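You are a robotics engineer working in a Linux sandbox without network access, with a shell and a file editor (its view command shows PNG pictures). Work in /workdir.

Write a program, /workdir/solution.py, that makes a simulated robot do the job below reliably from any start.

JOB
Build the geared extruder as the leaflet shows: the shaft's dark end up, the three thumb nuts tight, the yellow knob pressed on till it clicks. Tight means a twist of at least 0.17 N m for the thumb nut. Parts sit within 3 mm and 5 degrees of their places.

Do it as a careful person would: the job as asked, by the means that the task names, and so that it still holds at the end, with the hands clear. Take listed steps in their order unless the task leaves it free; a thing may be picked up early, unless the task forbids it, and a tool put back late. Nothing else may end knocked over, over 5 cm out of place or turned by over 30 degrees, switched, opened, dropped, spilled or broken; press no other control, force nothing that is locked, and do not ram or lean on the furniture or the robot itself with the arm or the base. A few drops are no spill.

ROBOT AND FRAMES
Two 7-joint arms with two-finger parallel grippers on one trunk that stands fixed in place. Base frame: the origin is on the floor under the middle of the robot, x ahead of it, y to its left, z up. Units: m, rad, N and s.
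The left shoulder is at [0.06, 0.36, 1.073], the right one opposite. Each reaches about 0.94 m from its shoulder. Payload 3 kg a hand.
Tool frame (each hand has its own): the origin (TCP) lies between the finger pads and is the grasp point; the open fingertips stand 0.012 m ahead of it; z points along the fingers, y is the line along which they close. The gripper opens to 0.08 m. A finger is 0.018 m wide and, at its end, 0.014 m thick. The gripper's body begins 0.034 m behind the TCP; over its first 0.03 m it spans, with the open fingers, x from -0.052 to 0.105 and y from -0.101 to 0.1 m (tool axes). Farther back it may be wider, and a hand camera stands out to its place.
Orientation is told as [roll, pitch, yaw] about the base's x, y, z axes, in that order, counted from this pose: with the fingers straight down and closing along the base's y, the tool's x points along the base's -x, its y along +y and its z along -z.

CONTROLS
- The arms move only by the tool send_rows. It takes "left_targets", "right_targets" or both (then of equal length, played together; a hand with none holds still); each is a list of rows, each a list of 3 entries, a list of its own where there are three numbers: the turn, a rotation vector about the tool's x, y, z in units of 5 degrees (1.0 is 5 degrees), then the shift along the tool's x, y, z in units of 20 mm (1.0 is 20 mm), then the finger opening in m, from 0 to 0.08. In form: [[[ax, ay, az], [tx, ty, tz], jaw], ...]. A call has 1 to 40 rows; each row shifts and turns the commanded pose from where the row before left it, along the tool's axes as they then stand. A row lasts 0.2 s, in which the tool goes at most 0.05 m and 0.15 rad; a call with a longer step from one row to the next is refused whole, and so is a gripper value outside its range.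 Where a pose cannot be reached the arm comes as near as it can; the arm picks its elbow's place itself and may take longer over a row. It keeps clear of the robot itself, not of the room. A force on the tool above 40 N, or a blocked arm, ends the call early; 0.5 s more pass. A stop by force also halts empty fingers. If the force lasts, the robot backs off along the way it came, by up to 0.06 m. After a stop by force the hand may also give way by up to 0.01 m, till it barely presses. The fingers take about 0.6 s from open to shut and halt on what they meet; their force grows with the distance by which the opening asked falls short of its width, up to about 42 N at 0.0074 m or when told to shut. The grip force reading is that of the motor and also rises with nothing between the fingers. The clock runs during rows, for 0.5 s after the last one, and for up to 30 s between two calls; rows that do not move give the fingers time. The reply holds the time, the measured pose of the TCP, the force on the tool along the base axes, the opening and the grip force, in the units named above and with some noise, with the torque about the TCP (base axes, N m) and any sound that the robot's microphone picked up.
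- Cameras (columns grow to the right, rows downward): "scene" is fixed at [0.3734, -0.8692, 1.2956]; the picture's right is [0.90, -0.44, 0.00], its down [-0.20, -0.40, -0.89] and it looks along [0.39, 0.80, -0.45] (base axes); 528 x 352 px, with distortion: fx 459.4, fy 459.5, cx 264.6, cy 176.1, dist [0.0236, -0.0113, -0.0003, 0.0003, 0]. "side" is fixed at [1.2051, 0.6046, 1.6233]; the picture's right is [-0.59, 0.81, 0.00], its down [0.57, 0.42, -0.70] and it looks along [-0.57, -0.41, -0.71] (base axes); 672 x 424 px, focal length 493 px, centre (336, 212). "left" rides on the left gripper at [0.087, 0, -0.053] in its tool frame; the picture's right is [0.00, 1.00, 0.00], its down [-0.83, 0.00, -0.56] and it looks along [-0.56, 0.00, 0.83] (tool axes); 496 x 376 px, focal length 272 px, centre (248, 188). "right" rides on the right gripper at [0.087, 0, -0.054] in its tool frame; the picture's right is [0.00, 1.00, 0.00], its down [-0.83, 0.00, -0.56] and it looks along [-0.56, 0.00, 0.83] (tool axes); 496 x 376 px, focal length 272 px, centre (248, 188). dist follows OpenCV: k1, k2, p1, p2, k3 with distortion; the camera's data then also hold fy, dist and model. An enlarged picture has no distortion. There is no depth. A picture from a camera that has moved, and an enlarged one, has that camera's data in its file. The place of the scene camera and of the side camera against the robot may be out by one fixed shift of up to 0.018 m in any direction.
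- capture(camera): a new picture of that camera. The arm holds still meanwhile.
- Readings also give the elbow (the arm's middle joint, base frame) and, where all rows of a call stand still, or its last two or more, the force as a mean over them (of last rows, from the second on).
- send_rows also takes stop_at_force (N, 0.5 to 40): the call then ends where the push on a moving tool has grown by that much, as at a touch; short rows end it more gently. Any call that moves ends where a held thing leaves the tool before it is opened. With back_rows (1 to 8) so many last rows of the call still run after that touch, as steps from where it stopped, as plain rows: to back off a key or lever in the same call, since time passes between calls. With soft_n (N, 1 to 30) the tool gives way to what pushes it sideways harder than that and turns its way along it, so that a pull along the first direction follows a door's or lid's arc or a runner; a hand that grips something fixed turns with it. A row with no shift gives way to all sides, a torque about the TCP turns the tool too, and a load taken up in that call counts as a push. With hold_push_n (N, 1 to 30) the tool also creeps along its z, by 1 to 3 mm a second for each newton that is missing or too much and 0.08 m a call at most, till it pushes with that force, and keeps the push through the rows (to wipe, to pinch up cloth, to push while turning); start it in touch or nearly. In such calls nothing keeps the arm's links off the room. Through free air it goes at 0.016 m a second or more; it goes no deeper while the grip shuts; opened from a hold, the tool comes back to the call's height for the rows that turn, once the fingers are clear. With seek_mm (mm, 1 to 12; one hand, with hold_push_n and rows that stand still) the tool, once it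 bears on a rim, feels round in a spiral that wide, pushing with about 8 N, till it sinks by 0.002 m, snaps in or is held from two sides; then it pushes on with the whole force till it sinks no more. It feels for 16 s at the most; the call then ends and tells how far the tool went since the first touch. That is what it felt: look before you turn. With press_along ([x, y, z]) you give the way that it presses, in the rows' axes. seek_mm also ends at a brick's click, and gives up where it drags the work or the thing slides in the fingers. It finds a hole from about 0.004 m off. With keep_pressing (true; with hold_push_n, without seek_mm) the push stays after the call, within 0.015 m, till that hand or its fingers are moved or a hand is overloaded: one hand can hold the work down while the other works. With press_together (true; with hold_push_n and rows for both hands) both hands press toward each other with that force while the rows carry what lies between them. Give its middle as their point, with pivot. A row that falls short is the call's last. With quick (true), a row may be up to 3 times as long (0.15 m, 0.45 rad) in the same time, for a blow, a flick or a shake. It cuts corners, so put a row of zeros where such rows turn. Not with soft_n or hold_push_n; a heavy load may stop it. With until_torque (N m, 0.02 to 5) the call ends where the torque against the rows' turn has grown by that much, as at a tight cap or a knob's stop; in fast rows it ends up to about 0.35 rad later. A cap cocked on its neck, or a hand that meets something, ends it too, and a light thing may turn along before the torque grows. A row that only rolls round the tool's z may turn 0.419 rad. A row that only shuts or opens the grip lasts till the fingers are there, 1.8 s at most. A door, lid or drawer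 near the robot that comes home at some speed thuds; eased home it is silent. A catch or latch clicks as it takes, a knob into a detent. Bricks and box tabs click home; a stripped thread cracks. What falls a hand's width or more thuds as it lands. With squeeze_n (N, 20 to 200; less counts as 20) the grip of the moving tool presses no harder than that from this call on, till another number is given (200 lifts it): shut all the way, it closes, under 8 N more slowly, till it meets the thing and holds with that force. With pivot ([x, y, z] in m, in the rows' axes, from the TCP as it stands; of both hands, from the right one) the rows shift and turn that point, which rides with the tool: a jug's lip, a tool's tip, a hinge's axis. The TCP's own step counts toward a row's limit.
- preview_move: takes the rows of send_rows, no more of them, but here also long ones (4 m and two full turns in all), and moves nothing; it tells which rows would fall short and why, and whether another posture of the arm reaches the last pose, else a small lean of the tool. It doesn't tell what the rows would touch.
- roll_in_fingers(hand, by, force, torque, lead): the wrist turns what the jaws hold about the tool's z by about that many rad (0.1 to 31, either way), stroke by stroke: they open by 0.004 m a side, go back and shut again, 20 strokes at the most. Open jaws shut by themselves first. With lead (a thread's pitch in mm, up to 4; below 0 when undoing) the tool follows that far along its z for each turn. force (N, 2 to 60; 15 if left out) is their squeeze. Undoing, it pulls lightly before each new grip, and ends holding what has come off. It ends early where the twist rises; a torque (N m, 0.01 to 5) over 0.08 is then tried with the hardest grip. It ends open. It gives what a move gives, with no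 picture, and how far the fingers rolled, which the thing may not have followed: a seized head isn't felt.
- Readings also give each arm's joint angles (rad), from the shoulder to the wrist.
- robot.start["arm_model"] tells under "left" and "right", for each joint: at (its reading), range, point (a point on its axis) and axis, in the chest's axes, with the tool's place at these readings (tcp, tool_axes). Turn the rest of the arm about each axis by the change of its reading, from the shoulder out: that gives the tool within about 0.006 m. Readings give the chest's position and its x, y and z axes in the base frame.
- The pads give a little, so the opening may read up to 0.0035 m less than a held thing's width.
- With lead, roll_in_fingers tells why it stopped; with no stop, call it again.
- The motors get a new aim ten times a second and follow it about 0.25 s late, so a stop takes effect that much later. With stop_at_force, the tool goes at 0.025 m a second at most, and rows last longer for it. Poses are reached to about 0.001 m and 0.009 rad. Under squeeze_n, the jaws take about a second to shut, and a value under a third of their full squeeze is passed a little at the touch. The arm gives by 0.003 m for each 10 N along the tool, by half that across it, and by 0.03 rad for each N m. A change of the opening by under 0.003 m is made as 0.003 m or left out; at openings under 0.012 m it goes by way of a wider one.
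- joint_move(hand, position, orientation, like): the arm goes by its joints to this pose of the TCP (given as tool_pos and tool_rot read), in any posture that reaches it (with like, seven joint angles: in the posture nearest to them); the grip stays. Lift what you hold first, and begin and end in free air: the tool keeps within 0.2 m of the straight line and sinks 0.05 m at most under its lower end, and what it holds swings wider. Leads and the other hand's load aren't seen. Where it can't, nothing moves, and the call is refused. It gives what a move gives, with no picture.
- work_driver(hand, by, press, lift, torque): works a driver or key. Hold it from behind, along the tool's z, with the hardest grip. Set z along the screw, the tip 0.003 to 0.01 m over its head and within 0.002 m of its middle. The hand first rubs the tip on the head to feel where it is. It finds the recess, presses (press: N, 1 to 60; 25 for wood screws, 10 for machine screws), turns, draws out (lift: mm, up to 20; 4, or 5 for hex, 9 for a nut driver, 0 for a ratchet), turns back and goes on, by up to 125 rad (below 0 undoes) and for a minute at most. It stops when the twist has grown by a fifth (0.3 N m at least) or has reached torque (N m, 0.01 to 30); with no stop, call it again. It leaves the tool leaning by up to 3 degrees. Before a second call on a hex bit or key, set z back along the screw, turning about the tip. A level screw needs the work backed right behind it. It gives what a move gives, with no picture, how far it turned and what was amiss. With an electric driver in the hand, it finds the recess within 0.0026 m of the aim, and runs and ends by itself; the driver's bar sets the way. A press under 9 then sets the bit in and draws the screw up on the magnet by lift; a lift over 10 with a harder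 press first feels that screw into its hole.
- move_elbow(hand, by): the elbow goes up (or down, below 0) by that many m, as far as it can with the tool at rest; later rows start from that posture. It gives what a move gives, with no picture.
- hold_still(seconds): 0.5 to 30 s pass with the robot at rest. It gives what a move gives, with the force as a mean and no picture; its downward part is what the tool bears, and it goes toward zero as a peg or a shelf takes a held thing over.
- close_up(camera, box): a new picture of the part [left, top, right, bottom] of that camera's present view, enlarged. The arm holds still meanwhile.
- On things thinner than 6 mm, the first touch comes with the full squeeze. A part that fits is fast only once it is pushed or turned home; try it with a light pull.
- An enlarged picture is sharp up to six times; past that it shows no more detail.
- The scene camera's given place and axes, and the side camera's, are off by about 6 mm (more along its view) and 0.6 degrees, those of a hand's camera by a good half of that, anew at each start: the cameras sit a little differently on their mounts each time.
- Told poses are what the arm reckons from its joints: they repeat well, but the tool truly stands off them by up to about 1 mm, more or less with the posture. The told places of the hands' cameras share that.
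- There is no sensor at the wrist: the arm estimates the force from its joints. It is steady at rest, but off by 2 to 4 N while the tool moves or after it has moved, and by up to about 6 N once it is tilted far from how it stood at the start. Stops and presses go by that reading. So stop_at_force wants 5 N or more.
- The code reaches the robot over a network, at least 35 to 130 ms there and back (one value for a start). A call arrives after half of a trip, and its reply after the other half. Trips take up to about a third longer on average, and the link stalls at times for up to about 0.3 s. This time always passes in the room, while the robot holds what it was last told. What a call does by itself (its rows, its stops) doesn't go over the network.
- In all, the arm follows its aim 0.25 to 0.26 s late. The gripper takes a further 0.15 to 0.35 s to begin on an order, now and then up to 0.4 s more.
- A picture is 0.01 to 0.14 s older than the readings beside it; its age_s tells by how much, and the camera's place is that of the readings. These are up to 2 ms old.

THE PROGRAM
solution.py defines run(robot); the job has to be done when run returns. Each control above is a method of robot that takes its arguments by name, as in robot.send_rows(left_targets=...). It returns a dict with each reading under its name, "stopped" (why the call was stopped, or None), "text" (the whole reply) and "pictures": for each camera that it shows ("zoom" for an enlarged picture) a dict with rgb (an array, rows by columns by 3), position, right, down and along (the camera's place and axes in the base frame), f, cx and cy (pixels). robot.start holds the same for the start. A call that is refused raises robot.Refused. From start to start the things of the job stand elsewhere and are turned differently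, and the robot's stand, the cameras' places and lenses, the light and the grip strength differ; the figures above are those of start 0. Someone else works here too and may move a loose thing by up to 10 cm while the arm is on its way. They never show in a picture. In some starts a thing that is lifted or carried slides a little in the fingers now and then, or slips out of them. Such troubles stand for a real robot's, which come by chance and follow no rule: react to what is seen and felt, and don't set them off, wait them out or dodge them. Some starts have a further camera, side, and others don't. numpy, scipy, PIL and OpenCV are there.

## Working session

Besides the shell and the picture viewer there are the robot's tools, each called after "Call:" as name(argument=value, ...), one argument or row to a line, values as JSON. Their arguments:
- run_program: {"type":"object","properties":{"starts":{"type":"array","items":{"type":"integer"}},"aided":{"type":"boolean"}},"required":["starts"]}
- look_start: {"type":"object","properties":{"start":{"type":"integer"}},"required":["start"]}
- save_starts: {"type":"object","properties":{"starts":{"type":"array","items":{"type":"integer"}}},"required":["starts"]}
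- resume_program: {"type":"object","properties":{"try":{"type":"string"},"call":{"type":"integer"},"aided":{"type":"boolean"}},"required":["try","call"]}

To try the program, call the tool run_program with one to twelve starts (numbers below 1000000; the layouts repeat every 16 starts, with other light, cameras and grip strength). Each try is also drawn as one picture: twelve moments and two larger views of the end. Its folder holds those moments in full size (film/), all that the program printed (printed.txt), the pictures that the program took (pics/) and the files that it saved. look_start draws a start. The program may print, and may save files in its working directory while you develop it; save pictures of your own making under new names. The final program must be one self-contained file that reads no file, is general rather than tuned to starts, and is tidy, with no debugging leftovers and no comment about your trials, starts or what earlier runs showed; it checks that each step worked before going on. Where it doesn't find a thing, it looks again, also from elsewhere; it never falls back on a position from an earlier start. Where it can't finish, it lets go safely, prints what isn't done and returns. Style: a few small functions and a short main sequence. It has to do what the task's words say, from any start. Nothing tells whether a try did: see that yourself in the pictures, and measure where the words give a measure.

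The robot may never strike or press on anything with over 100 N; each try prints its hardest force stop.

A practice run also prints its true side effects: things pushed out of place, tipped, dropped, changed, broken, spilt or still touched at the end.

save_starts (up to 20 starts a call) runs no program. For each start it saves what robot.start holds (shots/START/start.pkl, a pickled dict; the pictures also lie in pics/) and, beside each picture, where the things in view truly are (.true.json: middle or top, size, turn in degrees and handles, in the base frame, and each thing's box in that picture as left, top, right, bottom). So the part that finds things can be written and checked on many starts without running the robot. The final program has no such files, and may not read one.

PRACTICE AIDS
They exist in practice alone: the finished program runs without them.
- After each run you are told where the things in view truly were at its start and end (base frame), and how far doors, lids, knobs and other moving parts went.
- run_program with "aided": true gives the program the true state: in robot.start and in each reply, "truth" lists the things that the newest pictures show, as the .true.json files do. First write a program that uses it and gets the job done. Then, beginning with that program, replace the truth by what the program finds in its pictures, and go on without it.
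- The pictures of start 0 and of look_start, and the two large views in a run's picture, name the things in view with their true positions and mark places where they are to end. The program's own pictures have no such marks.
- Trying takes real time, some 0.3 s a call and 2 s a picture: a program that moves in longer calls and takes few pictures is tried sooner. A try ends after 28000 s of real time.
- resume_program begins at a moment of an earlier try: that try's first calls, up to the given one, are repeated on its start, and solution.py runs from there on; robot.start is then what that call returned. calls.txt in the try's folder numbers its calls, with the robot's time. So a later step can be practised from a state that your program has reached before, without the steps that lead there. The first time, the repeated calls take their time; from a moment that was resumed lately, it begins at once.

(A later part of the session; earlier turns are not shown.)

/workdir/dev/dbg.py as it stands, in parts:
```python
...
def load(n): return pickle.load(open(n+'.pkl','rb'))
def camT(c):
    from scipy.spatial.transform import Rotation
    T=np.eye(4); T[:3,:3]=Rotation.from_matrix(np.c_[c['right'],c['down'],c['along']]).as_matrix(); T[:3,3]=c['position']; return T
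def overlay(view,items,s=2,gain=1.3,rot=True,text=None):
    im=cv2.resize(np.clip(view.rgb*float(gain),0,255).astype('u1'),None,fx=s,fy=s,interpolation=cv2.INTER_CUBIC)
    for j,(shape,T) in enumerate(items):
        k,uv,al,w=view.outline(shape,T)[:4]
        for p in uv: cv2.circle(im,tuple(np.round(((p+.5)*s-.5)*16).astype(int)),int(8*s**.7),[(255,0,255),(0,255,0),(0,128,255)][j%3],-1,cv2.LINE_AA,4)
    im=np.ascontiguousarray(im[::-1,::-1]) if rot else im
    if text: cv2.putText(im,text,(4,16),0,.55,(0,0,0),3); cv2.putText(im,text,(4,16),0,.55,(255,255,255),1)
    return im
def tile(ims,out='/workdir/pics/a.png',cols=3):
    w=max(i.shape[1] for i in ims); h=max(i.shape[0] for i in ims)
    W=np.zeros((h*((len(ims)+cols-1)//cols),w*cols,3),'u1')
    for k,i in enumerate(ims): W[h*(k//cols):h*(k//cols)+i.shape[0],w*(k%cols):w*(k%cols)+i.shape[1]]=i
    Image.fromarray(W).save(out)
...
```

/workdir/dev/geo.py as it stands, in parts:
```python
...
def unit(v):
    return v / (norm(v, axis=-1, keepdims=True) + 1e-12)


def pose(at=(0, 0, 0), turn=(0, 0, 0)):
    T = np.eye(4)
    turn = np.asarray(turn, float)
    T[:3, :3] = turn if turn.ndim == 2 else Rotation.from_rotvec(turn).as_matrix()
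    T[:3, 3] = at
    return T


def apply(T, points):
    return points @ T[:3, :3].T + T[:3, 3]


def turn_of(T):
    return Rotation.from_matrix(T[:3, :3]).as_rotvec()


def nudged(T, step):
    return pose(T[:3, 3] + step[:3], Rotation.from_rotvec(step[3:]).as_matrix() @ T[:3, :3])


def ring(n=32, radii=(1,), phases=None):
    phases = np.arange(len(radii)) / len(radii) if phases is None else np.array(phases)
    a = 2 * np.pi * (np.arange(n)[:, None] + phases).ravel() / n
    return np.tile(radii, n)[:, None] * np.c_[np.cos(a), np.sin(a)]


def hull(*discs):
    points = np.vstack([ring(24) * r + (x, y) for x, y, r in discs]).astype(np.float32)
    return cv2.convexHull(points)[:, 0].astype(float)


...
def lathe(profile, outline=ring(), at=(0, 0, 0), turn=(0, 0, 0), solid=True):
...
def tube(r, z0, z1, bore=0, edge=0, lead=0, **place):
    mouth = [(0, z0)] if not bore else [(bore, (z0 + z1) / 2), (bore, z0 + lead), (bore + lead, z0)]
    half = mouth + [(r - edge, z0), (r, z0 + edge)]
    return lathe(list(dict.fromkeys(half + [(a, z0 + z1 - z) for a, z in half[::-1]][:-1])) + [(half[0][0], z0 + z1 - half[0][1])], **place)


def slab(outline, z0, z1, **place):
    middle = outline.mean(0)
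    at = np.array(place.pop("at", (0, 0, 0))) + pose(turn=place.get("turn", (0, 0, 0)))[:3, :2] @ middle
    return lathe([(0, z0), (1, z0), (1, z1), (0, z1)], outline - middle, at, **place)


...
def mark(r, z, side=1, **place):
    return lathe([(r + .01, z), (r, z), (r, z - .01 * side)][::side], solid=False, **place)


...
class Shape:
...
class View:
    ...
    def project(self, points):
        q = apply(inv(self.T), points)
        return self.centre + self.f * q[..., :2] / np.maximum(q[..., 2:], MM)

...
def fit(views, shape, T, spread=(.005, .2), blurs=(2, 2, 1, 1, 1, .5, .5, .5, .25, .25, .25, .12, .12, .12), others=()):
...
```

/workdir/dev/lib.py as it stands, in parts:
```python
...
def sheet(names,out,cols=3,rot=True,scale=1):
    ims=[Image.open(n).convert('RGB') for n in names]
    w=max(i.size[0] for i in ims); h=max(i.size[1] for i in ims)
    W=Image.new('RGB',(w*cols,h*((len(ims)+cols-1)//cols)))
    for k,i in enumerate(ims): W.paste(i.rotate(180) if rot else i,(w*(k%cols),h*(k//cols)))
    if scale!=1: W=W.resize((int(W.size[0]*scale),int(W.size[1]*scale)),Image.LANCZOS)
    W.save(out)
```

View /workdir/pics/a.png

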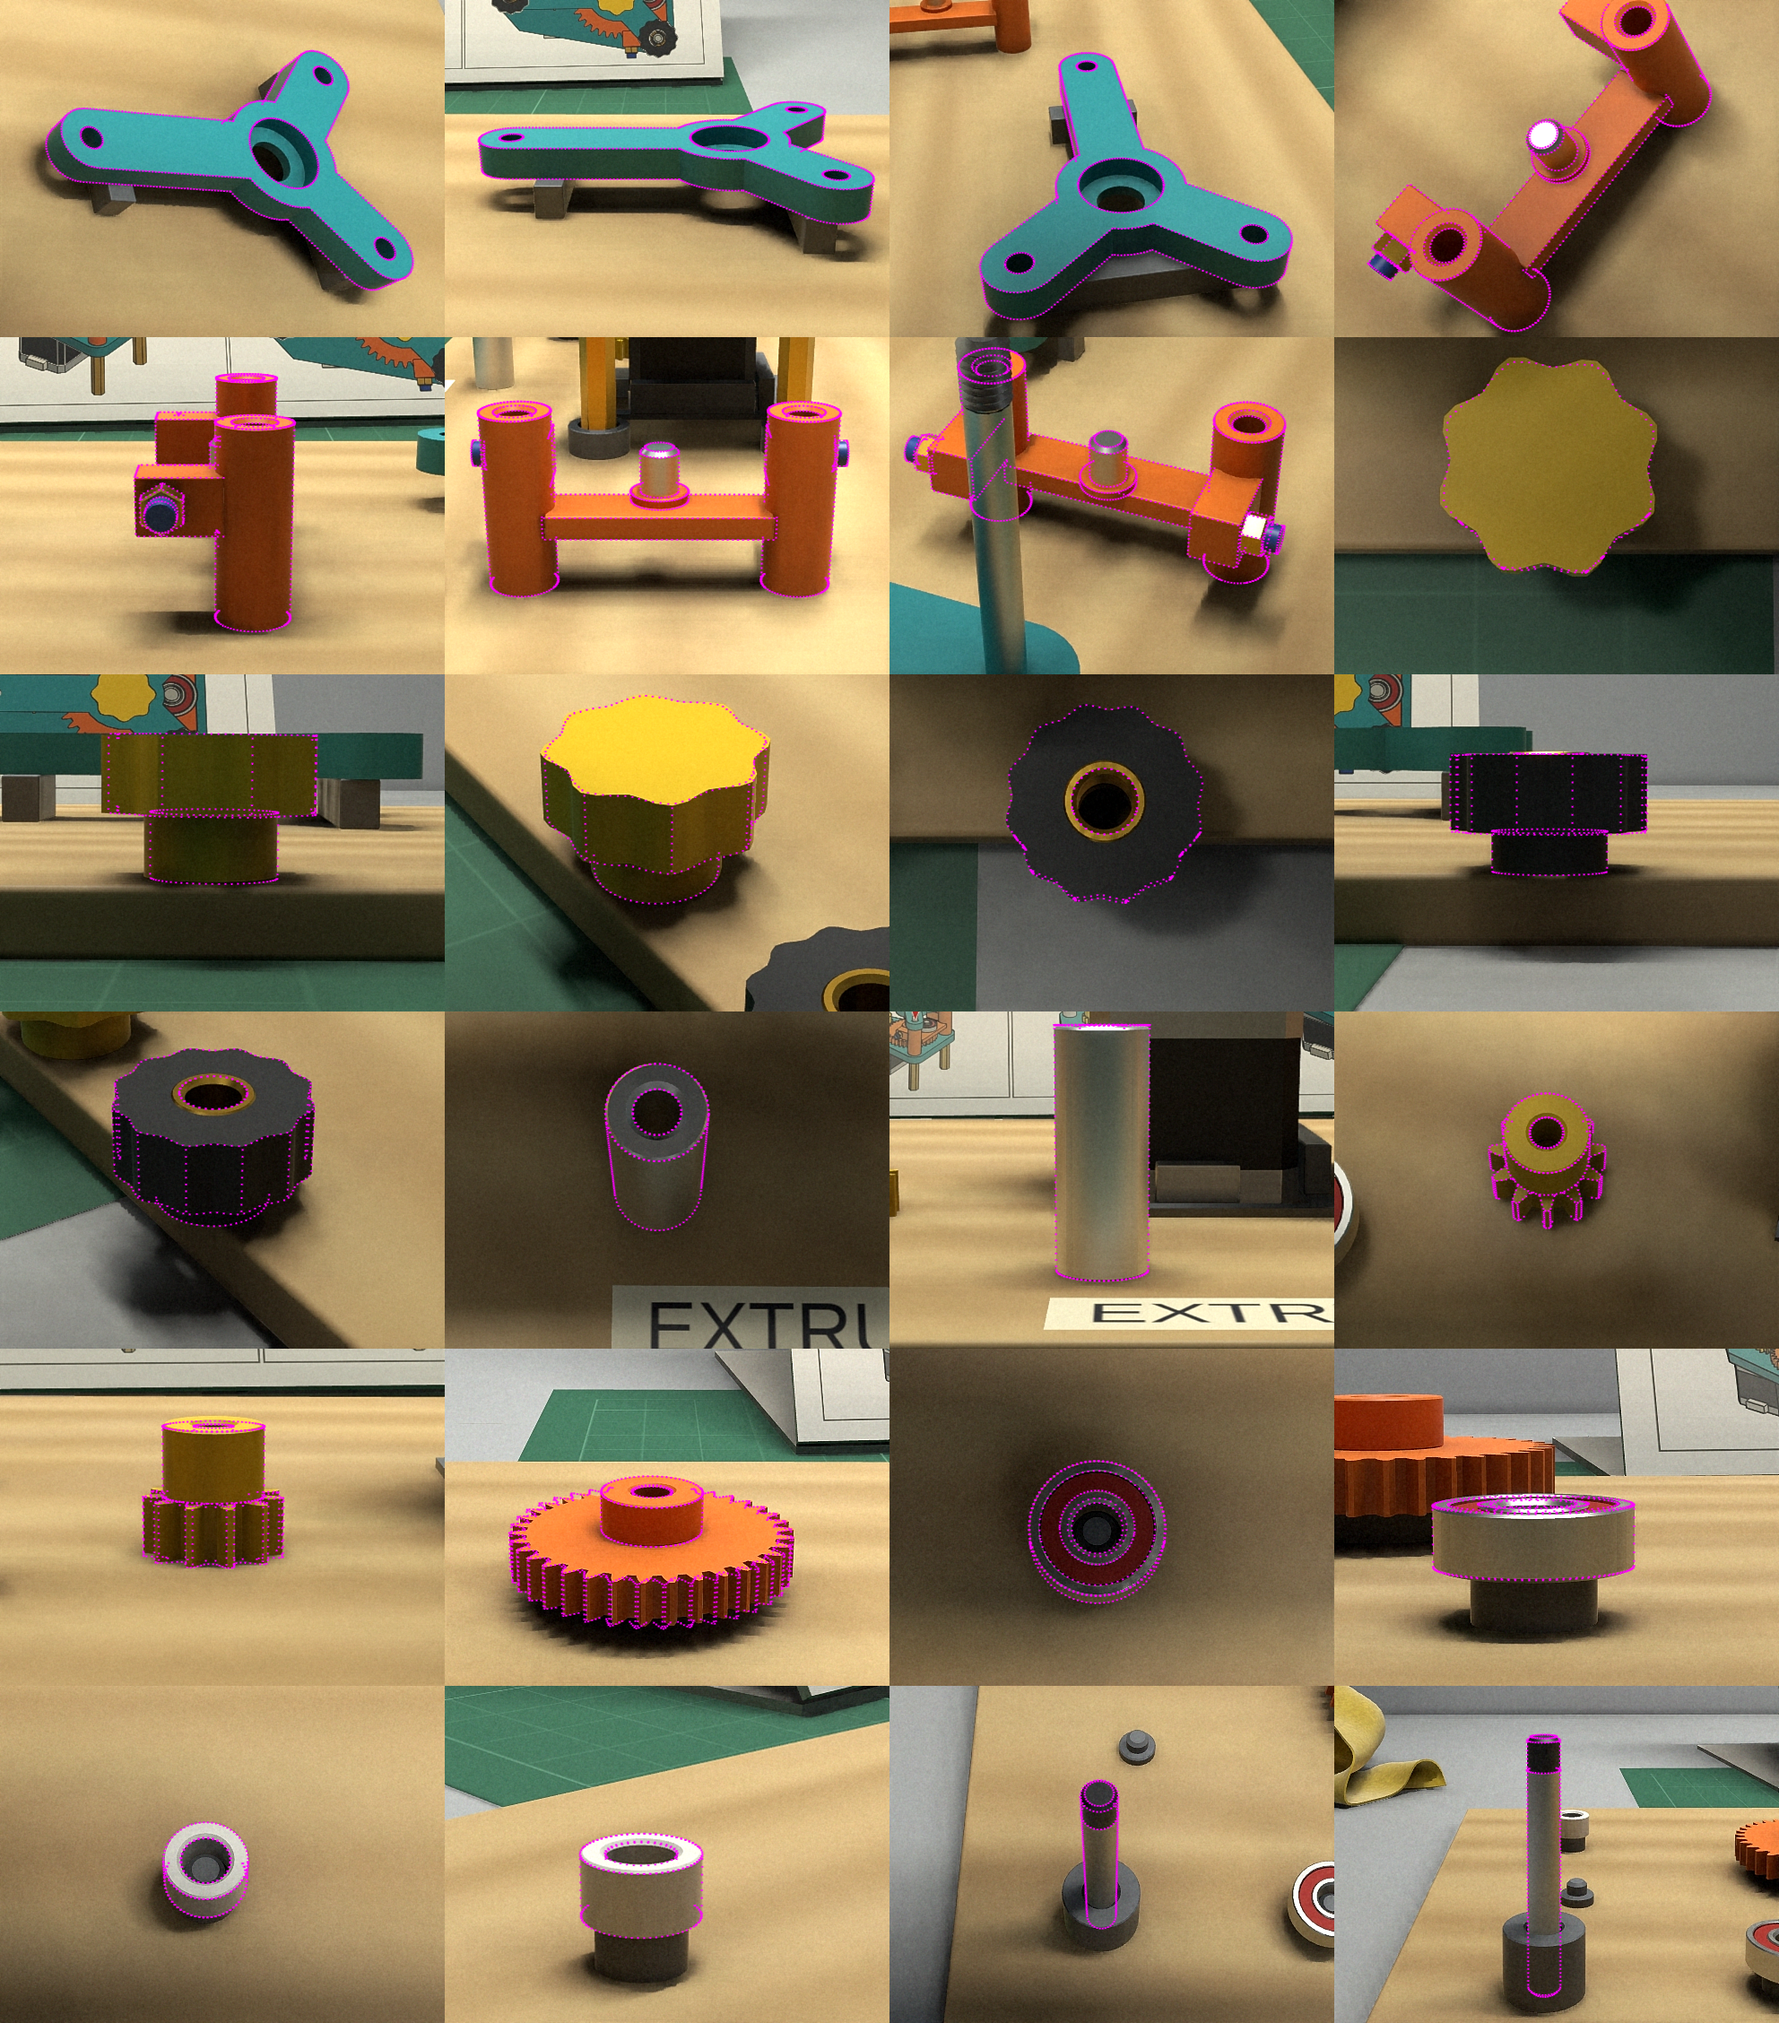

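```bash
cd /workdir/dev; cat > arm.py <<'EOF'
from geo import *

UPPER_ARM, FOREARM, FOREARM_BEND, WRIST_OFFSET, WRIST_HEIGHT = .3266, .3928, .2116, .088, .207
FINGERS_DOWN = np.diag([-1., 1., -1.])


def dot(a, b):
    return np.sum(a * b, -1, keepdims=True)


def camera_pose(picture):
    axes = np.c_[picture["right"], picture["down"], picture["along"]]
    return pose(picture["position"], Rotation.from_matrix(axes).as_matrix())


class Arm:
    def __init__(self, robot, name):
        self.robot, self.name, self.reading = robot, name, robot.start
        self.side = 1 if name == "left" else -1
        self.shoulder = np.add(robot.start["chest position"], robot.start["arm_model"][name]["point"][0])
        self.jaw = float(min(.08, self.width))
        self.lens = robot.start["pictures"][name]
        self.mount = inv(self.tool) @ camera_pose(self.lens)
        self.trim = np.eye(4)

    @property
    def tool(self):
        turn = Rotation.from_euler("xyz", self.reading[self.name + "_tool_rot"]).as_matrix()
        return pose(self.reading[self.name + "_tool_pos"], turn @ FINGERS_DOWN)

    @property
    def width(self):
        return self.reading[self.name + "_width"]

    def call(self, control, **args):
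        reply = getattr(self.robot, control)(**args)
        if self.name + "_tool_pos" in reply:
            self.reading = reply
        return reply

    def wrist(self, at, axis):
        centre = at - WRIST_HEIGHT * axis
        forearm = centre - self.shoulder
        for _ in range(4):
            back = unit(dot(forearm, axis) * axis - forearm)
            span = centre + WRIST_OFFSET * back - self.shoulder
            d = norm(span, axis=-1, keepdims=True)
            dip = np.arccos(np.clip((d * d + FOREARM ** 2 - UPPER_ARM ** 2) / (2 * d * FOREARM), -1, 1)) + FOREARM_BEND
            forearm = np.cos(dip) * span / d + np.sin(dip) * unit(dot(span / d, Z) * span / d - Z)
        return back, d[..., 0], np.arctan2(-dot(forearm, back), dot(forearm, axis))[..., 0]

    def posture(self, T):
        back, stretch, bend = self.wrist(T[..., :3, 3], T[..., :3, 2])
        spin = self.side * np.arctan2(dot(back, T[..., :3, 1]), dot(back, T[..., :3, 0]))[..., 0]
        return stretch, bend, (spin + 3.93) % (2 * np.pi) - 3.93

    def posed(self, at, axis, spin):
        axis = unit(axis)
        back = self.wrist(np.asarray(at, float), axis)[0]
        return pose(at, np.c_[back, np.cross(axis, back), axis]) @ pose(turn=-self.side * spin * Z)

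    def path(self, A, B, step=.04):
        spins = self.posture(np.array([A, B]))[2]
        count = max(norm(B[:3, 3] - A[:3, 3]) / step, (abs(spins[1] - spins[0]) + norm(B[:3, 2] - A[:3, 2])) / .12)
        shares = np.linspace(0, 1, int(count) + 2)[1:]
        if norm(turn_of(inv(A) @ B)) < .5:
            return [nudged(A, s * np.r_[B[:3, 3] - A[:3, 3], turn_of(B @ inv(A))]) for s in shares]
        return [self.posed(A[:3, 3] + s * (B - A)[:3, 3], A[:3, 2] + s * (B - A)[:3, 2], spins[0] + s * (spins[1] - spins[0])) for s in shares]

    def rows(self, poses):
        rows, A = [], self.tool
        for B in poses:
            count = int(max(norm(B[:3, 3] - A[:3, 3]) / .048, norm(turn_of(inv(A) @ B)) / .145)) + 1
            step = np.r_[B[:3, 3] - A[:3, 3], turn_of(B @ inv(A))] / count
            for _ in range(count):
                local = step.reshape(2, 3) @ A[:3, :3]
                rows.append([(local[1] / np.radians(5)).tolist(), (local[0] / .02).tolist(), self.jaw])
                A = nudged(A, step)
        return rows

    def send(self, rows, **options):
        for k in range(0, len(rows), 40):
            reply = self.call("send_rows", **{self.name + "_targets": rows[k:k + 40]}, **options)
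            if reply["stopped"]:
                break
        return reply

    def move(self, *goals, step=.04, **options):
        ends = [self.tool, *goals]
        return self.send(self.rows([T for A, B in zip(ends, goals) for T in self.path(A, B, step)]), **options)

    def wait(self, rows=2, **options):
        return self.send([[[0, 0, 0], [0, 0, 0], self.jaw]] * rows, **options)

    def grip(self, jaw, **options):
        self.jaw = float(np.clip(jaw, 0, .08))
        return self.wait(1, **options)

    def picture(self, centre=None, radius=0):
        height, width = self.lens["rgb"].shape[:2]
        if centre is None:
            picture = self.call("capture", camera=self.name)["pictures"][self.name]
        else:
            q = apply(inv(self.tool @ self.mount @ self.trim), centre)
            half = np.clip(self.lens["f"] * radius / q[2], height / 12, height / 2) * np.array([width / height, 1])
            middle = np.clip((self.lens["cx"], self.lens["cy"]) + self.lens["f"] * q[:2] / q[2], half, (width, height) - half)
            box = [int(round(v)) for v in (*(middle - half), *(middle + half))]
            picture = self.call("close_up", camera=self.name, box=box)["pictures"]["zoom"]
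        return picture
EOF
cat >> dbg.py <<'EOF'
def keep(arm,name,*a):
    c=dict(arm.picture(*a)); c['hand']=arm.name; c['tool']=arm.tool; c['width']=arm.width; c['mount']=arm.mount
    pickle.dump(c,open(name+'.pkl','wb')); Image.fromarray(c['rgb']).save(name+'.png'); return c
def show(arm,tag=''):
    r=arm.reading; h=arm.name
    print(tag,'t%.0f'%r['time_s'],np.round(np.array(r[h+'_tool_pos'])*1e3,1),r[h+'_tool_rot'],'F',r[h+'_force'],'T',r[h+'_wrist_torque'],'w',r[h+'_width'],r[h+'_grasp_force'],r['stopped'] or '')
EOF
cd ..; cat > solution.py <<'EOF'
import sys; sys.path.insert(0,'/workdir/dev')
from dbg import *
from arm import *
np.set_printoptions(precision=3,suppress=True,linewidth=150)
def rpy(p,r,pi,y): return pose(p,Rotation.from_euler('xyz',[r,pi,y]).as_matrix()@FINGERS_DOWN)
def up(T,d): return pose([0,0,d])@T
def run(robot):
    R=Arm(robot,'right'); L=Arm(robot,'left')
    L.move(rpy([.45,.4,1.05],0,0,0))
    B=np.array([.795,-.1,.81])
    for a,s in ((R,1),(L,-1)):
        for k,(az,tilt,spin) in enumerate(((0,.25,0),(.7,.35,-.9),(-.7,.35,.9),(0,.3,-1.7),(0,.35,-3.0))):
            d=unit((B-a.shoulder)*[1,1,0]); axis=-Z*np.cos(tilt)+np.sin(tilt)*(pose(turn=az*Z)[:3,:3]@d)
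            T=a.posed(B,axis,spin); cam=T@a.mount; T[:3,3]+=B-.21*cam[:3,2]-cam[:3,3]
            a.move(T); a.move(T); print(a.name,k,np.array(a.posture(a.tool)),a.reading[a.name+'_joint angles'],(a.tool-T)[:3,3]*1e3)
            keep(a,f'base_{a.name}{k}',B,.055)
        T=rpy([.66,-.36*s,.95],0,0,0); a.move(T)
        for k,w in enumerate((.08,.05,.025,.014)):
            a.grip(w); a.wait(); keep(a,f'fing_{a.name}{k}',apply(a.tool,np.array([0,0,-.005])),(w/2+.022)*.76)
        if a is L:
            for k,(p,pit) in enumerate((([.61,.215,.80],-.3),([.63,.215,.83],0.1),([.6,.215,.785],-.75))):
                a.grip(.08); a.move(rpy(p,0,pit,0)); keep(a,f'roller{k}',np.array([.661,.215,.745]),.01)
            a.move(rpy([.7,.15,.9],0,0,0)); T=a.posed([.775,.125,.86],np.array([.4,-.1,-1]),-3.1); a.move(T); keep(a,'gear',np.array([.82,.11,.763]),.032)
            a.move(up(T,.1))
        a.move(rpy([.5,-.4*s,1.05],0,0,0))
    a=R; a.grip(0.02)
    for pit,roll in ((0,0),(-.2,0),(-.4,0),(.2,0),(-.6,0),(0,.2),(0,0)):
        T=rpy([.715,-.27,.775],roll,pit,0); a.move(up(T,.04),T); a.wait(3); show(a,'free')
        a.move(up(T,-.02),step=.001,stop_at_force=5); show(a,f'touch {pit} {roll}'); a.wait(3); show(a,'  rest'); a.move(up(T,.02))
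    # hand body on the single post; closing axis along y
    a.grip(.02); post=np.array([.795,-.053,.8505])
    for dx,dy in ((0,.065),(.012,.065),(.018,.065),(.022,.065),(.026,.065),(-.018,.065),(-.022,.065)):
        T=rpy([0,0,0],0,-.12,0); T[:3,3]=post-T[:3,:3]@[dx,dy,-.028]
        a.move(up(T,.09),up(T,.03),T); a.move(T)
        a.move(T@pose([0,0,.022]),step=.001,stop_at_force=5); a.wait(3); show(a,f'body {dx} {dy}'); print('    post top in tool',apply(inv(a.tool),post)*1e3); a.move(T,up(T,.09))
EOF
cp solution.py dev/campaign2.py
```

```text
(no output)
```

Call:
run_program(
  starts=[8],
)

```text
start 8: the program ran to its end; ended at 264 s after 149 calls; force stops 10, the hardest at 57 N; side effects: none; picture: runs/007_start8/film.png
truly, at the start (base frame, m): sealed bearing middle [0.745, 0.025, 0.758], turned -90.0 degrees; sealed bearing middle [0.745, 0.085, 0.758], turned -90.0 degrees; sealed bearing middle [0.745, 0.145, 0.758], turned -90.0 degrees; drive shaft middle [0.745, 0.205, 0.78], turned -90.0 degrees; large gear middle [0.82, 0.11, 0.763], turned -90.0 degrees; pinion middle [0.765, -0.013, 0.758], turned -134.0 degrees; brass drive roller middle [0.661, 0.215, 0.745], turned 50.0 degrees; nylon sleeve middle [0.855, 0.195, 0.759], turned -90.0 degrees; idler bridge middle [0.785, -0.22, 0.767], turned -90.0 degrees; long spacer middle [0.724, -0.062, 0.767], turned -96.0 degrees; bearing cover middle [0.835, -0.324, 0.763], turned -90.0 degrees; thumb nut middle [0.781, -0.49, 0.747], turned 74.0 degrees; thumb nut middle [0.693, -0.382, 0.756], turned -107.0 degrees; thumb nut middle [0.653, -0.434, 0.747], turned -63.0 degrees; feed knob middle [0.699, -0.335, 0.757], turned -25.0 degrees; extruder base middle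 [0.795, -0.096, 0.8], turned -90.0 degrees
truly, at the end (base frame, m): sealed bearing middle [0.738, 0.026, 0.758], turned -91.0 degrees; sealed bearing middle [0.739, 0.086, 0.758], turned -91.0 degrees; sealed bearing middle [0.74, 0.146, 0.758], turned -91.0 degrees; drive shaft middle [0.742, 0.206, 0.78], turned -91.0 degrees; large gear middle [0.815, 0.109, 0.763], turned -91.0 degrees; pinion middle [0.757, -0.012, 0.758], turned -135.0 degrees; brass drive roller middle [0.661, 0.215, 0.745], turned 50.0 degrees; nylon sleeve middle [0.851, 0.194, 0.759], turned -91.0 degrees; idler bridge middle [0.773, -0.22, 0.767], turned -91.0 degrees; long spacer middle [0.715, -0.06, 0.767], turned -97.0 degrees; bearing cover middle [0.821, -0.325, 0.763], turned -91.0 degrees; thumb nut middle [0.781, -0.49, 0.747], turned 74.0 degrees; thumb nut middle [0.678, -0.38, 0.756], turned -109.0 degrees; thumb nut middle [0.653, -0.434, 0.747], turned -63.0 degrees; feed knob middle [0.685, -0.333, 0.757], turned -26.0 degrees; extruder base middle [0.784, -0.096, 0.8], turned -91.0 degrees
15.4 -270.4  811.1] [0.462, -0.063, -1.437] F [-1.0, 0.4, 0.7] T [0.28, -0.11, -0.17] w 0.02 0.0 
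touch -0.6 0 t188 [ 713.9 -264.5  803. ] [0.475, -0.154, -1.34] F [-0.8, -0.7, 1.1] T [0.55, 0.0, 0.03] w 0.02 0.1 
  rest t189 [ 713.9 -264.6  803. ] [0.474, -0.152, -1.34] F [-0.8, -0.7, 1.2] T [0.54, 0.0, 0.02] w 0.02 0.1 
free t201 [ 715.8 -269.7  774.7] [0.199, -0.007, 0.005] F [-0.1, -0.4, 0.5] T [0.2, -0.15, -0.3] w 0.02 0.0 
touch 0 0.2 t204 [ 715.7 -269.8  766.4] [0.199, -0.007, 0.005] F [-1.7, 0.4, 0.5] T [-0.06, -0.28, -0.25] w 0.02 0.1 stopped in row 10 (right hand): the force on the tool changed by as much as was asked; the commanded pose now lies on the row's line, as far along as the tool got
  rest t205 [ 715.7 -269.7  766.4] [0.199, -0.007, 0.005] F [-1.7, 0.6, 0.3] T [-0.05, -0.3, -0.26] w 0.02 0.0 
free t208 [ 715.5 -269.2  775.1] [-0.002, 0.0, 0.002] F [-0.8, -0.4, 0.2] T [0.25, -0.06, -0.21] w 0.02 0.2 
touch 0 0 t213 [ 715.8 -269.3  761.5] [-0.002, 0.002, 0.002] F [-0.7, 0.0, 0.0] T [0.24, -0.01, -0.12] w 0.02 0.1 stopped in row 18 (right hand): the force on the tool changed by as much as was asked; the commanded pose now lies on the row's line, as far along as the tool got
  rest t214 [ 715.8 -269.3  761.5] [-0.002, 0.002, 0.002] F [-0.7, 0.1, -0.1] T [0.23, 0.0, -0.11] w 0.02 0.1 
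body 0 0.065 t222 [ 799.1 -118.3  817.2] [0.002, -0.12, -0.003] F [-0.4, 1.0, 2.1] T [0.09, -0.24, -0.15] w 0.02 0.1 
    post top in tool [  0.279  65.354 -33.444]
body 0.012 0.065 t229 [ 820.1 -114.5  863.1] [-0.007, -0.161, -0.002] F [-1.5, -1.1, 3.6] T [0.19, -0.12, -0.33] w 0.0202 0.7 
    post top in tool [26.917 61.507  7.963]
body 0.018 0.065 t236 [ 824.8 -116.6  864.2] [-0.001, -0.156, -0.002] F [-0.6, -0.2, 0.6] T [0.4, -0.07, -0.21] w 0.02 0.1 
    post top in tool [31.692 63.549  8.82 ]
body 0.022 0.065 t242 [ 829.3 -118.1  864.2] [0.002, -0.146, -0.002] F [-0.3, 1.0, 0.9] T [0.08, -0.09, -0.2] w 0.02 0.1 
    post top in tool [36.057 65.014  8.675]
body 0.026 0.065 t248 [ 824.6 -118.9  828.9] [0.004, -0.122, 0.005] F [1.6, -2.0, 0.5] T [0.12, -0.09, -0.18] w 0.0202 1.2 
    post top in tool [ 26.424  66.147 -24.737]
body -0.018 0.065 t255 [ 781.  -117.6  816.4] [0.0, -0.122, 0.0] F [-1.4, -0.8, 1.3] T [0.3, -0.17, -0.12] w 0.02 0.1 
    post top in tool [-18.046  64.6   -32.143]
body -0.022 0.065 t263 [ 777.2 -117.6  817.2] [-0.002, -0.113, 0.002] F [2.0, -0.1, 1.9] T [0.12, -0.07, -0.05] w 0.02 0.0 
    post top in tool [-21.57   64.502 -31.195]
```

```bash
cd /workdir/runs/007*; head -32 printed.txt; python3 -c "
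import sys,glob; sys.path.insert(0,'/workdir/dev')
from lib import *
sheet([f'{n}.png' for n in 'fing_right0 fing_right1 fing_right2 fing_right3 fing_left1 fing_left2 roller0 roller2 gear'.split()],'/workdir/pics/a.png',cols=3)
"
```

```text
right 0 [0.584 0.596 0.006] [0.216, 0.585, 0.14, 1.717, -0.129, 0.599, 0.084] [ 0.108  0.257 -0.098]
right 1 [ 0.591  0.637 -0.957] [-0.126, 0.654, 0.435, 1.7, -0.007, 0.595, -0.702] [-0.361  0.945 -0.013]
right 2 [0.593 0.647 0.96 ] [0.574, 0.62, -0.168, 1.682, -0.272, 0.621, 0.871] [ 0.551 -0.694 -0.253]
right 3 [ 0.603  0.585 -1.754] [-0.066, 0.688, 0.429, 1.609, -0.412, 0.625, -1.499] [-0.476  0.586 -0.786]
right 4 [ 0.614  0.556 -3.013] [-0.182, 0.789, 0.639, 1.532, -0.67, 0.663, -2.635] [ 0.432 -0.027  0.385]
left 0 [ 0.671  0.813 -0.002] [0.485, 0.878, 0.11, 1.206, -0.11, 0.815, 0.052] [ 0.404  0.116 -0.873]
left 1 [ 0.683  0.869 -0.85 ] [0.51, 0.93, 0.14, 1.103, -0.445, 0.892, -0.796] [ 0.524  0.075 -0.323]
left 2 [0.683 0.871 0.857] [0.475, 0.927, 0.077, 1.108, 0.225, 0.862, 0.89] [ 0.209  1.068 -0.622]
left 3 [ 0.689  0.825 -1.746] [0.297, 1.0, 0.384, 1.037, -0.394, 0.859, -1.581] [-0.552 -0.736  0.509]
left 4 [ 0.701  0.842 -3.005] [0.281, 1.11, 0.548, 0.888, -0.583, 0.909, -2.8] [-0.165  0.918  0.375]
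free t134 [ 715.1 -269.8  775.8] [0.0, 0.003, 0.0] F [-0.7, -0.7, 0.2] T [0.26, -0.27, -0.1] w 0.02 0.0 
touch 0 0 t139 [ 715.3 -270.1  761.5] [0.0, 0.003, 0.0] F [-0.3, -0.3, 0.5] T [0.19, -0.17, -0.14] w 0.02 0.0 stopped in row 19 (right hand): the force on the tool changed by as much as was asked; the commanded pose now lies on the row's line, as far along as the tool got
  rest t140 [ 715.4 -270.   761.5] [0.0, 0.003, 0.0] F [-0.2, -0.3, 0.5] T [0.19, -0.17, -0.13] w 0.02 0.0 
free t143 [ 714.6 -269.9  775.6] [-0.005, -0.199, -0.002] F [-1.7, -0.8, 1.2] T [0.4, -0.33, -0.4] w 0.02 0.1 
touch -0.2 0 t147 [ 714.6 -269.8  762.9] [-0.003, -0.197, -0.002] F [-0.6, 0.2, 0.1] T [0.19, -0.17, 0.02] w 0.02 0.1 stopped in row 17 (right hand): the force on the tool changed by as much as was asked; the commanded pose now lies on the row's line, as far along as the tool got
  rest t148 [ 714.7 -269.7  762.9] [-0.005, -0.197, -0.002] F [-0.8, 0.3, 0.3] T [0.2, -0.17, 0.02] w 0.02 0.1 
free t154 [ 715.8 -270.3  776.1] [0.0, -0.399, 0.0] F [-0.5, -0.5, 0.5] T [0.55, -0.03, -0.17] w 0.02 0.1 
touch -0.4 0 t158 [ 715.7 -270.7  764. ] [0.0, -0.398, 0.0] F [-0.7, -1.0, 1.3] T [0.27, 0.14, -0.19] w 0.02 0.1 stopped in row 16 (right hand): the force on the tool changed by as much as was asked; the commanded pose now lies on the row's line, as far along as the tool got
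  rest t159 [ 715.8 -270.7  763.9] [0.0, -0.399, 0.0] F [-0.7, -1.0, 1.3] T [0.26, 0.14, -0.2] w 0.02 0.0 
free t166 [ 715.2 -270.   774.7] [0.003, 0.197, -0.005] F [-1.0, -0.1, -0.5] T [0.4, -0.26, -0.11] w 0.02 0.0 
touch 0.2 0 t169 [ 714.6 -269.6  763.1] [0.0, 0.196, 0.0] F [0.0, -0.5, -0.3] T [0.38, -0.34, -0.29] w 0.02 0.0 stopped in row 15 (right hand): the force on the tool changed by as much as was asked; the commanded pose now lies on the row's line, as far along as the tool got
  rest t171 [ 714.7 -269.6  763.1] [0.002, 0.196, 0.0] F [0.0, -0.5, -0.3] T [0.38, -0.33, -0.29] w 0.02 0.0 
free t183 [ 715.4 -270.4  811.1] [0.462, -0.063, -1.437] F [-1.0, 0.4, 0.7] T [0.28, -0.11, -0.17] w 0.02 0.0 
touch -0.6 0 t188 [ 713.9 -264.5  803. ] [0.475, -0.154, -1.34] F [-0.8, -0.7, 1.1] T [0.55, 0.0, 0.03] w 0.02 0.1 
  rest t189 [ 713.9 -264.6  803. ] [0.474, -0.152, -1.34] F [-0.8, -0.7, 1.2] T [0.54, 0.0, 0.02] w 0.02 0.1 
free t201 [ 715.8 -269.7  774.7] [0.199, -0.007, 0.005] F [-0.1, -0.4, 0.5] T [0.2, -0.15, -0.3] w 0.02 0.0 
touch 0 0.2 t204 [ 715.7 -269.8  766.4] [0.199, -0.007, 0.005] F [-1.7, 0.4, 0.5] T [-0.06, -0.28, -0.25] w 0.02 0.1 stopped in row 10 (right hand): the force on the tool changed by as much as was asked; the commanded pose now lies on the row's line, as far along as the tool got
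  rest t205 [ 715.7 -269.7  766.4] [0.199, -0.007, 0.005] F [-1.7, 0.6, 0.3] T [-0.05, -0.3, -0.26] w 0.02 0.0 
free t208 [ 715.5 -269.2  775.1] [-0.002, 0.0, 0.002] F [-0.8, -0.4, 0.2] T [0.25, -0.06, -0.21] w 0.02 0.2 
touch 0 0 t213 [ 715.8 -269.3  761.5] [-0.002, 0.002, 0.002] F [-0.7, 0.0, 0.0] T [0.24, -0.01, -0.12] w 0.02 0.1 stopped in row 18 (right hand): the force on the tool changed by as much as was asked; the commanded pose now lies on the row's line, as far along as the tool got
  rest t214 [ 715.8 -269.3  761.5] [-0.002, 0.002, 0.002] F [-0.7, 0.1, -0.1] T [0.23, 0.0, -0.11] w 0.02 0.1 
body 0 0.065 t222 [ 799.1 -118.3  817.2] [0.002, -0.12, -0.003] F [-0.4, 1.0, 2.1] T [0.09, -0.24, -0.15] w 0.02 0.1 
```

View /workdir/pics/a.png

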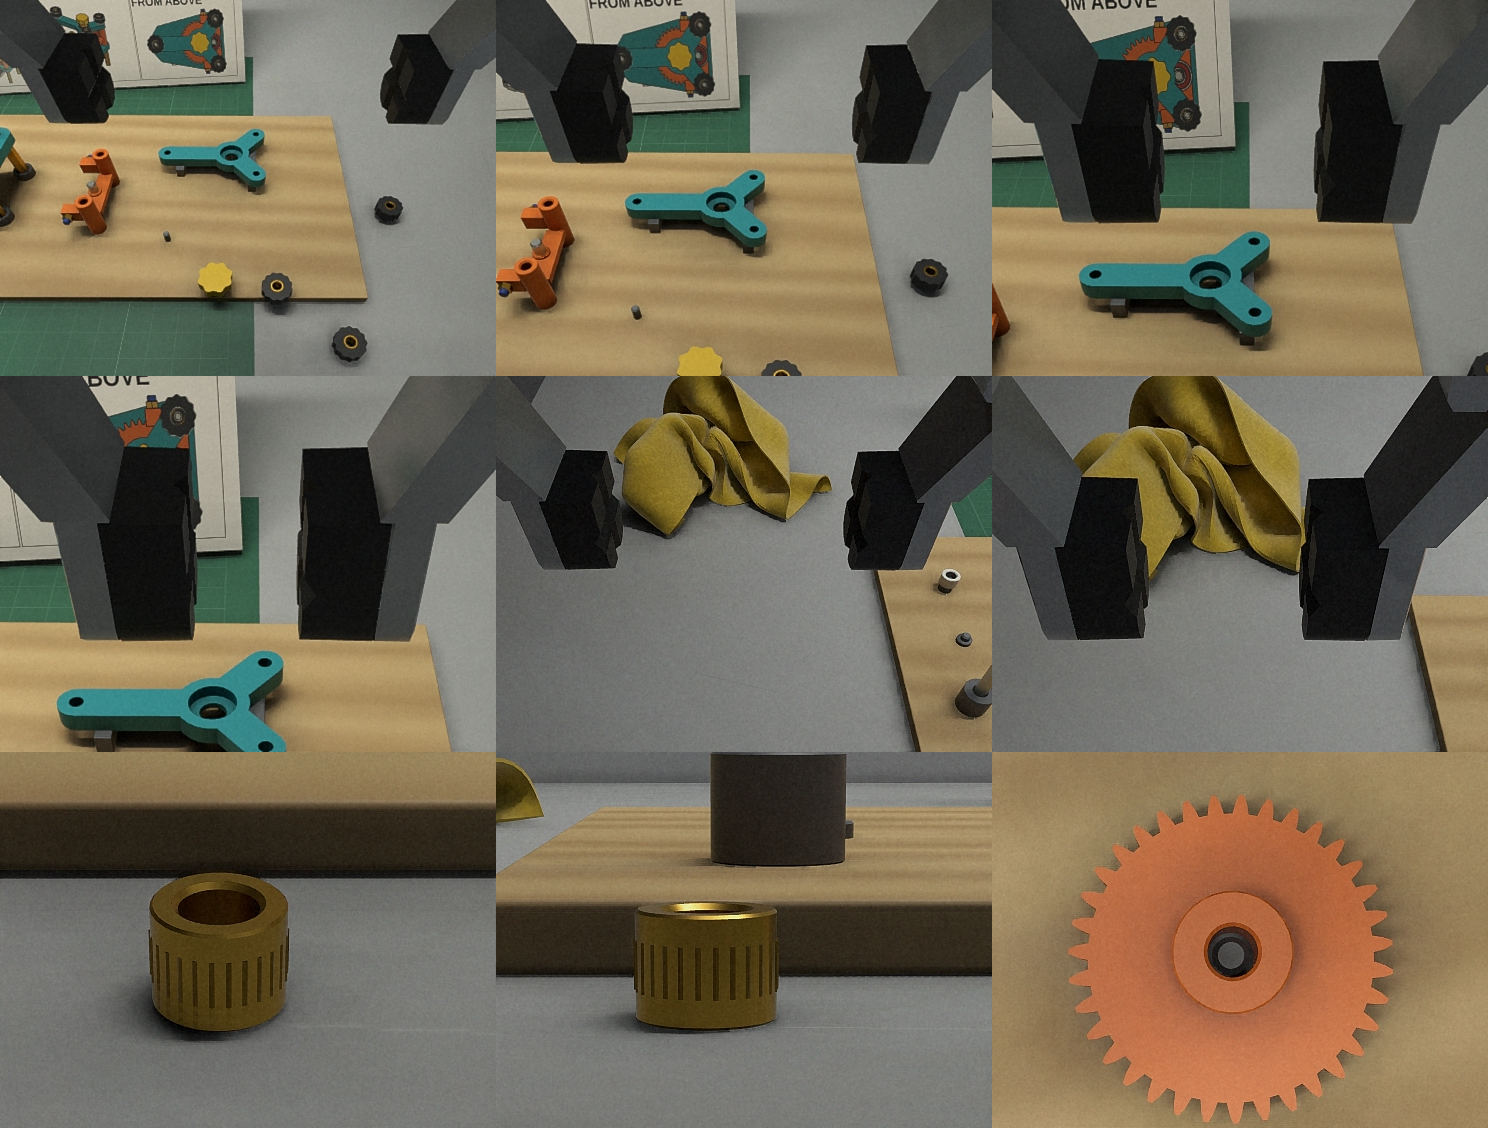

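```bash
cd /workdir/dev; cat > m_fing.py <<'EOF'
from dbg import *
import geo as G, glob, inspect
from geo import *
from scipy.optimize import least_squares
np.set_printoptions(precision=3,suppress=True,linewidth=150)
d='/workdir/runs/007_start8/'; he=pickle.load(open('he8.pkl','rb'))
posts=[lathe([(0,0),(2.8,0),(2.8,51.7),(1.8,52.7),(0,52.7)],ring(16),at=(x,y,0)) for x,y in ((24,28),(24,-28),(-62,0))]
S=Shape(slab(hull((24,28,10),(24,-28,10),(-62,0,10),(-57,22,0),(-57,-22,0)),-9,0),*posts,mark(11.2,0),tube(5.1,0,1,at=(-35,0,0)),lathe([(0,1),(2.5,1),(2.5,20.2),(1.7,21),(0,21)],ring(16),at=(-35,0,0)))
T0=pose([.795,-.115,.798],[0,0,-np.pi/2])
for h in ('right','left'):
    C=[];B=[]
    for n in range(5):
        c=load(d+f'base_{h}{n}'); v=View(c,camT(c)@he[h]); T,s=fit([v],S,T0,(.005,.02)); C.append(camT(c)); B.append(inv(v.T)@T); print((T-T0)[:3,3]*1e3,s)
    def res(x):
        E=pose(x[:3],x[3:6]); W=nudged(T0,x[6:]); r=[]
        for c,b in zip(C,B):
            T=c@E@b; r+=[(T[:3,3]-W[:3,3])/.0003,turn_of(T@inv(W))/.002]
        return np.concatenate(r+[x[:3]/.003,x[3:6]/.006])
    o=least_squares(res,np.zeros(12),x_scale=1e-3); print(h,'cam',o.x[:3]*1e3,np.degrees(o.x[3:6]),'base',o.x[6:9]*1e3+T0[:3,3]*1e3,np.degrees(o.x[9:]))
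def fingers(w,hw=8.8,z0=-6.8,z1=11.2,c=3.5,y0=0,y1=10,y2=15):
    out=hull((hw-c,z1-c,c),(c-hw,z1-c,c),(hw,z0,0),(-hw,z0,0)); P=[]
    for s in (1,-1):
        a,b=sorted((-s*(w/2+y0),-s*(w/2+y2)))
        P.append(slab(out,a,b,turn=(np.pi/2,0,0)))
    return Shape(*P)
ims=[]
for h in ('right','left'):
    for k in range(4):
        c=load(d+f'fing_{h}{k}'); v=View(c,c['mount']@he[h]); F=fingers(c['width']*1e3)
        T,s=fit([v],F,np.eye(4),(.003,.006)); print(h,c['width'],T[:3,3]*1e3,np.degrees(turn_of(T)),s)
        if k in (1,3): ims.append(overlay(v,[(F,T)],s=1.8,gain=2.5))
tile(ims,cols=2)
c=load(d+'gear'); v=View(c,camT(c)@he['left'])
a=np.arange(720)*np.pi/360; uv=v.project(np.c_[.82+.0262*np.cos(a),.111+.0262*np.sin(a),0*a+.763]).astype('f4')
g=cv2.remap(v.log,uv[None],None,1)[0]; f=np.abs(np.fft.rfft(g[:,0]-g[:,1])); print(np.argsort(-f)[:6])
EOF
python3 m_fing.py
```

```text
[ 0.383  0.114 -0.104] 0.8394993531927445
[0.408 0.095 0.284] 0.8640137775927814
[ 0.049  0.093 -0.106] 0.8579336800685593
[ 0.312 -0.255  0.154] 0.839049218151953
[0.522 0.314 0.272] 0.8131738963897804
right cam [-0.223 -3.003 -0.627] [-0.008 -0.073 -0.102] base [ 795.286 -114.881  798.346] [ 0.102  0.026 -0.018]
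[ 0.553  0.957 -0.306] 0.8852810920110836
[ 0.419  0.91  -0.404] 0.8902828061482757
[ 0.833  0.908 -0.097] 0.8719910051838528
[ 0.511  1.474 -0.729] 0.8545129170106127
[ 0.347  1.267 -0.486] 0.8070350400639312
left cam [-1.935  2.372  0.129] [ 0.157 -0.113 -0.049] base [ 795.728 -113.971  797.029] [0.059 0.039 0.088]
right 0.0799 [-0.516  0.007  0.829] [-0.022 -0.092  0.022] 0.37822878050856623
right 0.05 [-1.41  -0.156  1.577] [ 0.046 -0.091  0.081] 0.34529471794642236
right 0.0251 [-2.411 -0.142  2.469] [-0.006  0.012  0.109] 0.36231644530293705
right 0.014 [-3.024 -0.181  2.939] [ 0.035 -0.001  0.129] 0.4125047854353827
left 0.0799 [-0.457  0.194  0.43 ] [ 0.086 -0.164  0.032] 0.3651452052913617
left 0.05 [-1.058  0.174  1.066] [ 0.107 -0.089  0.005] 0.35755433116471014
left 0.0251 [-2.058  0.271  1.986] [-0.025  0.082 -0.048] 0.4201408739686517
left 0.014 [-2.48   0.228  2.318] [ 0.07  -0.007  0.019] 0.4448832104864868
[ 0 35 36 34  1 68]
```

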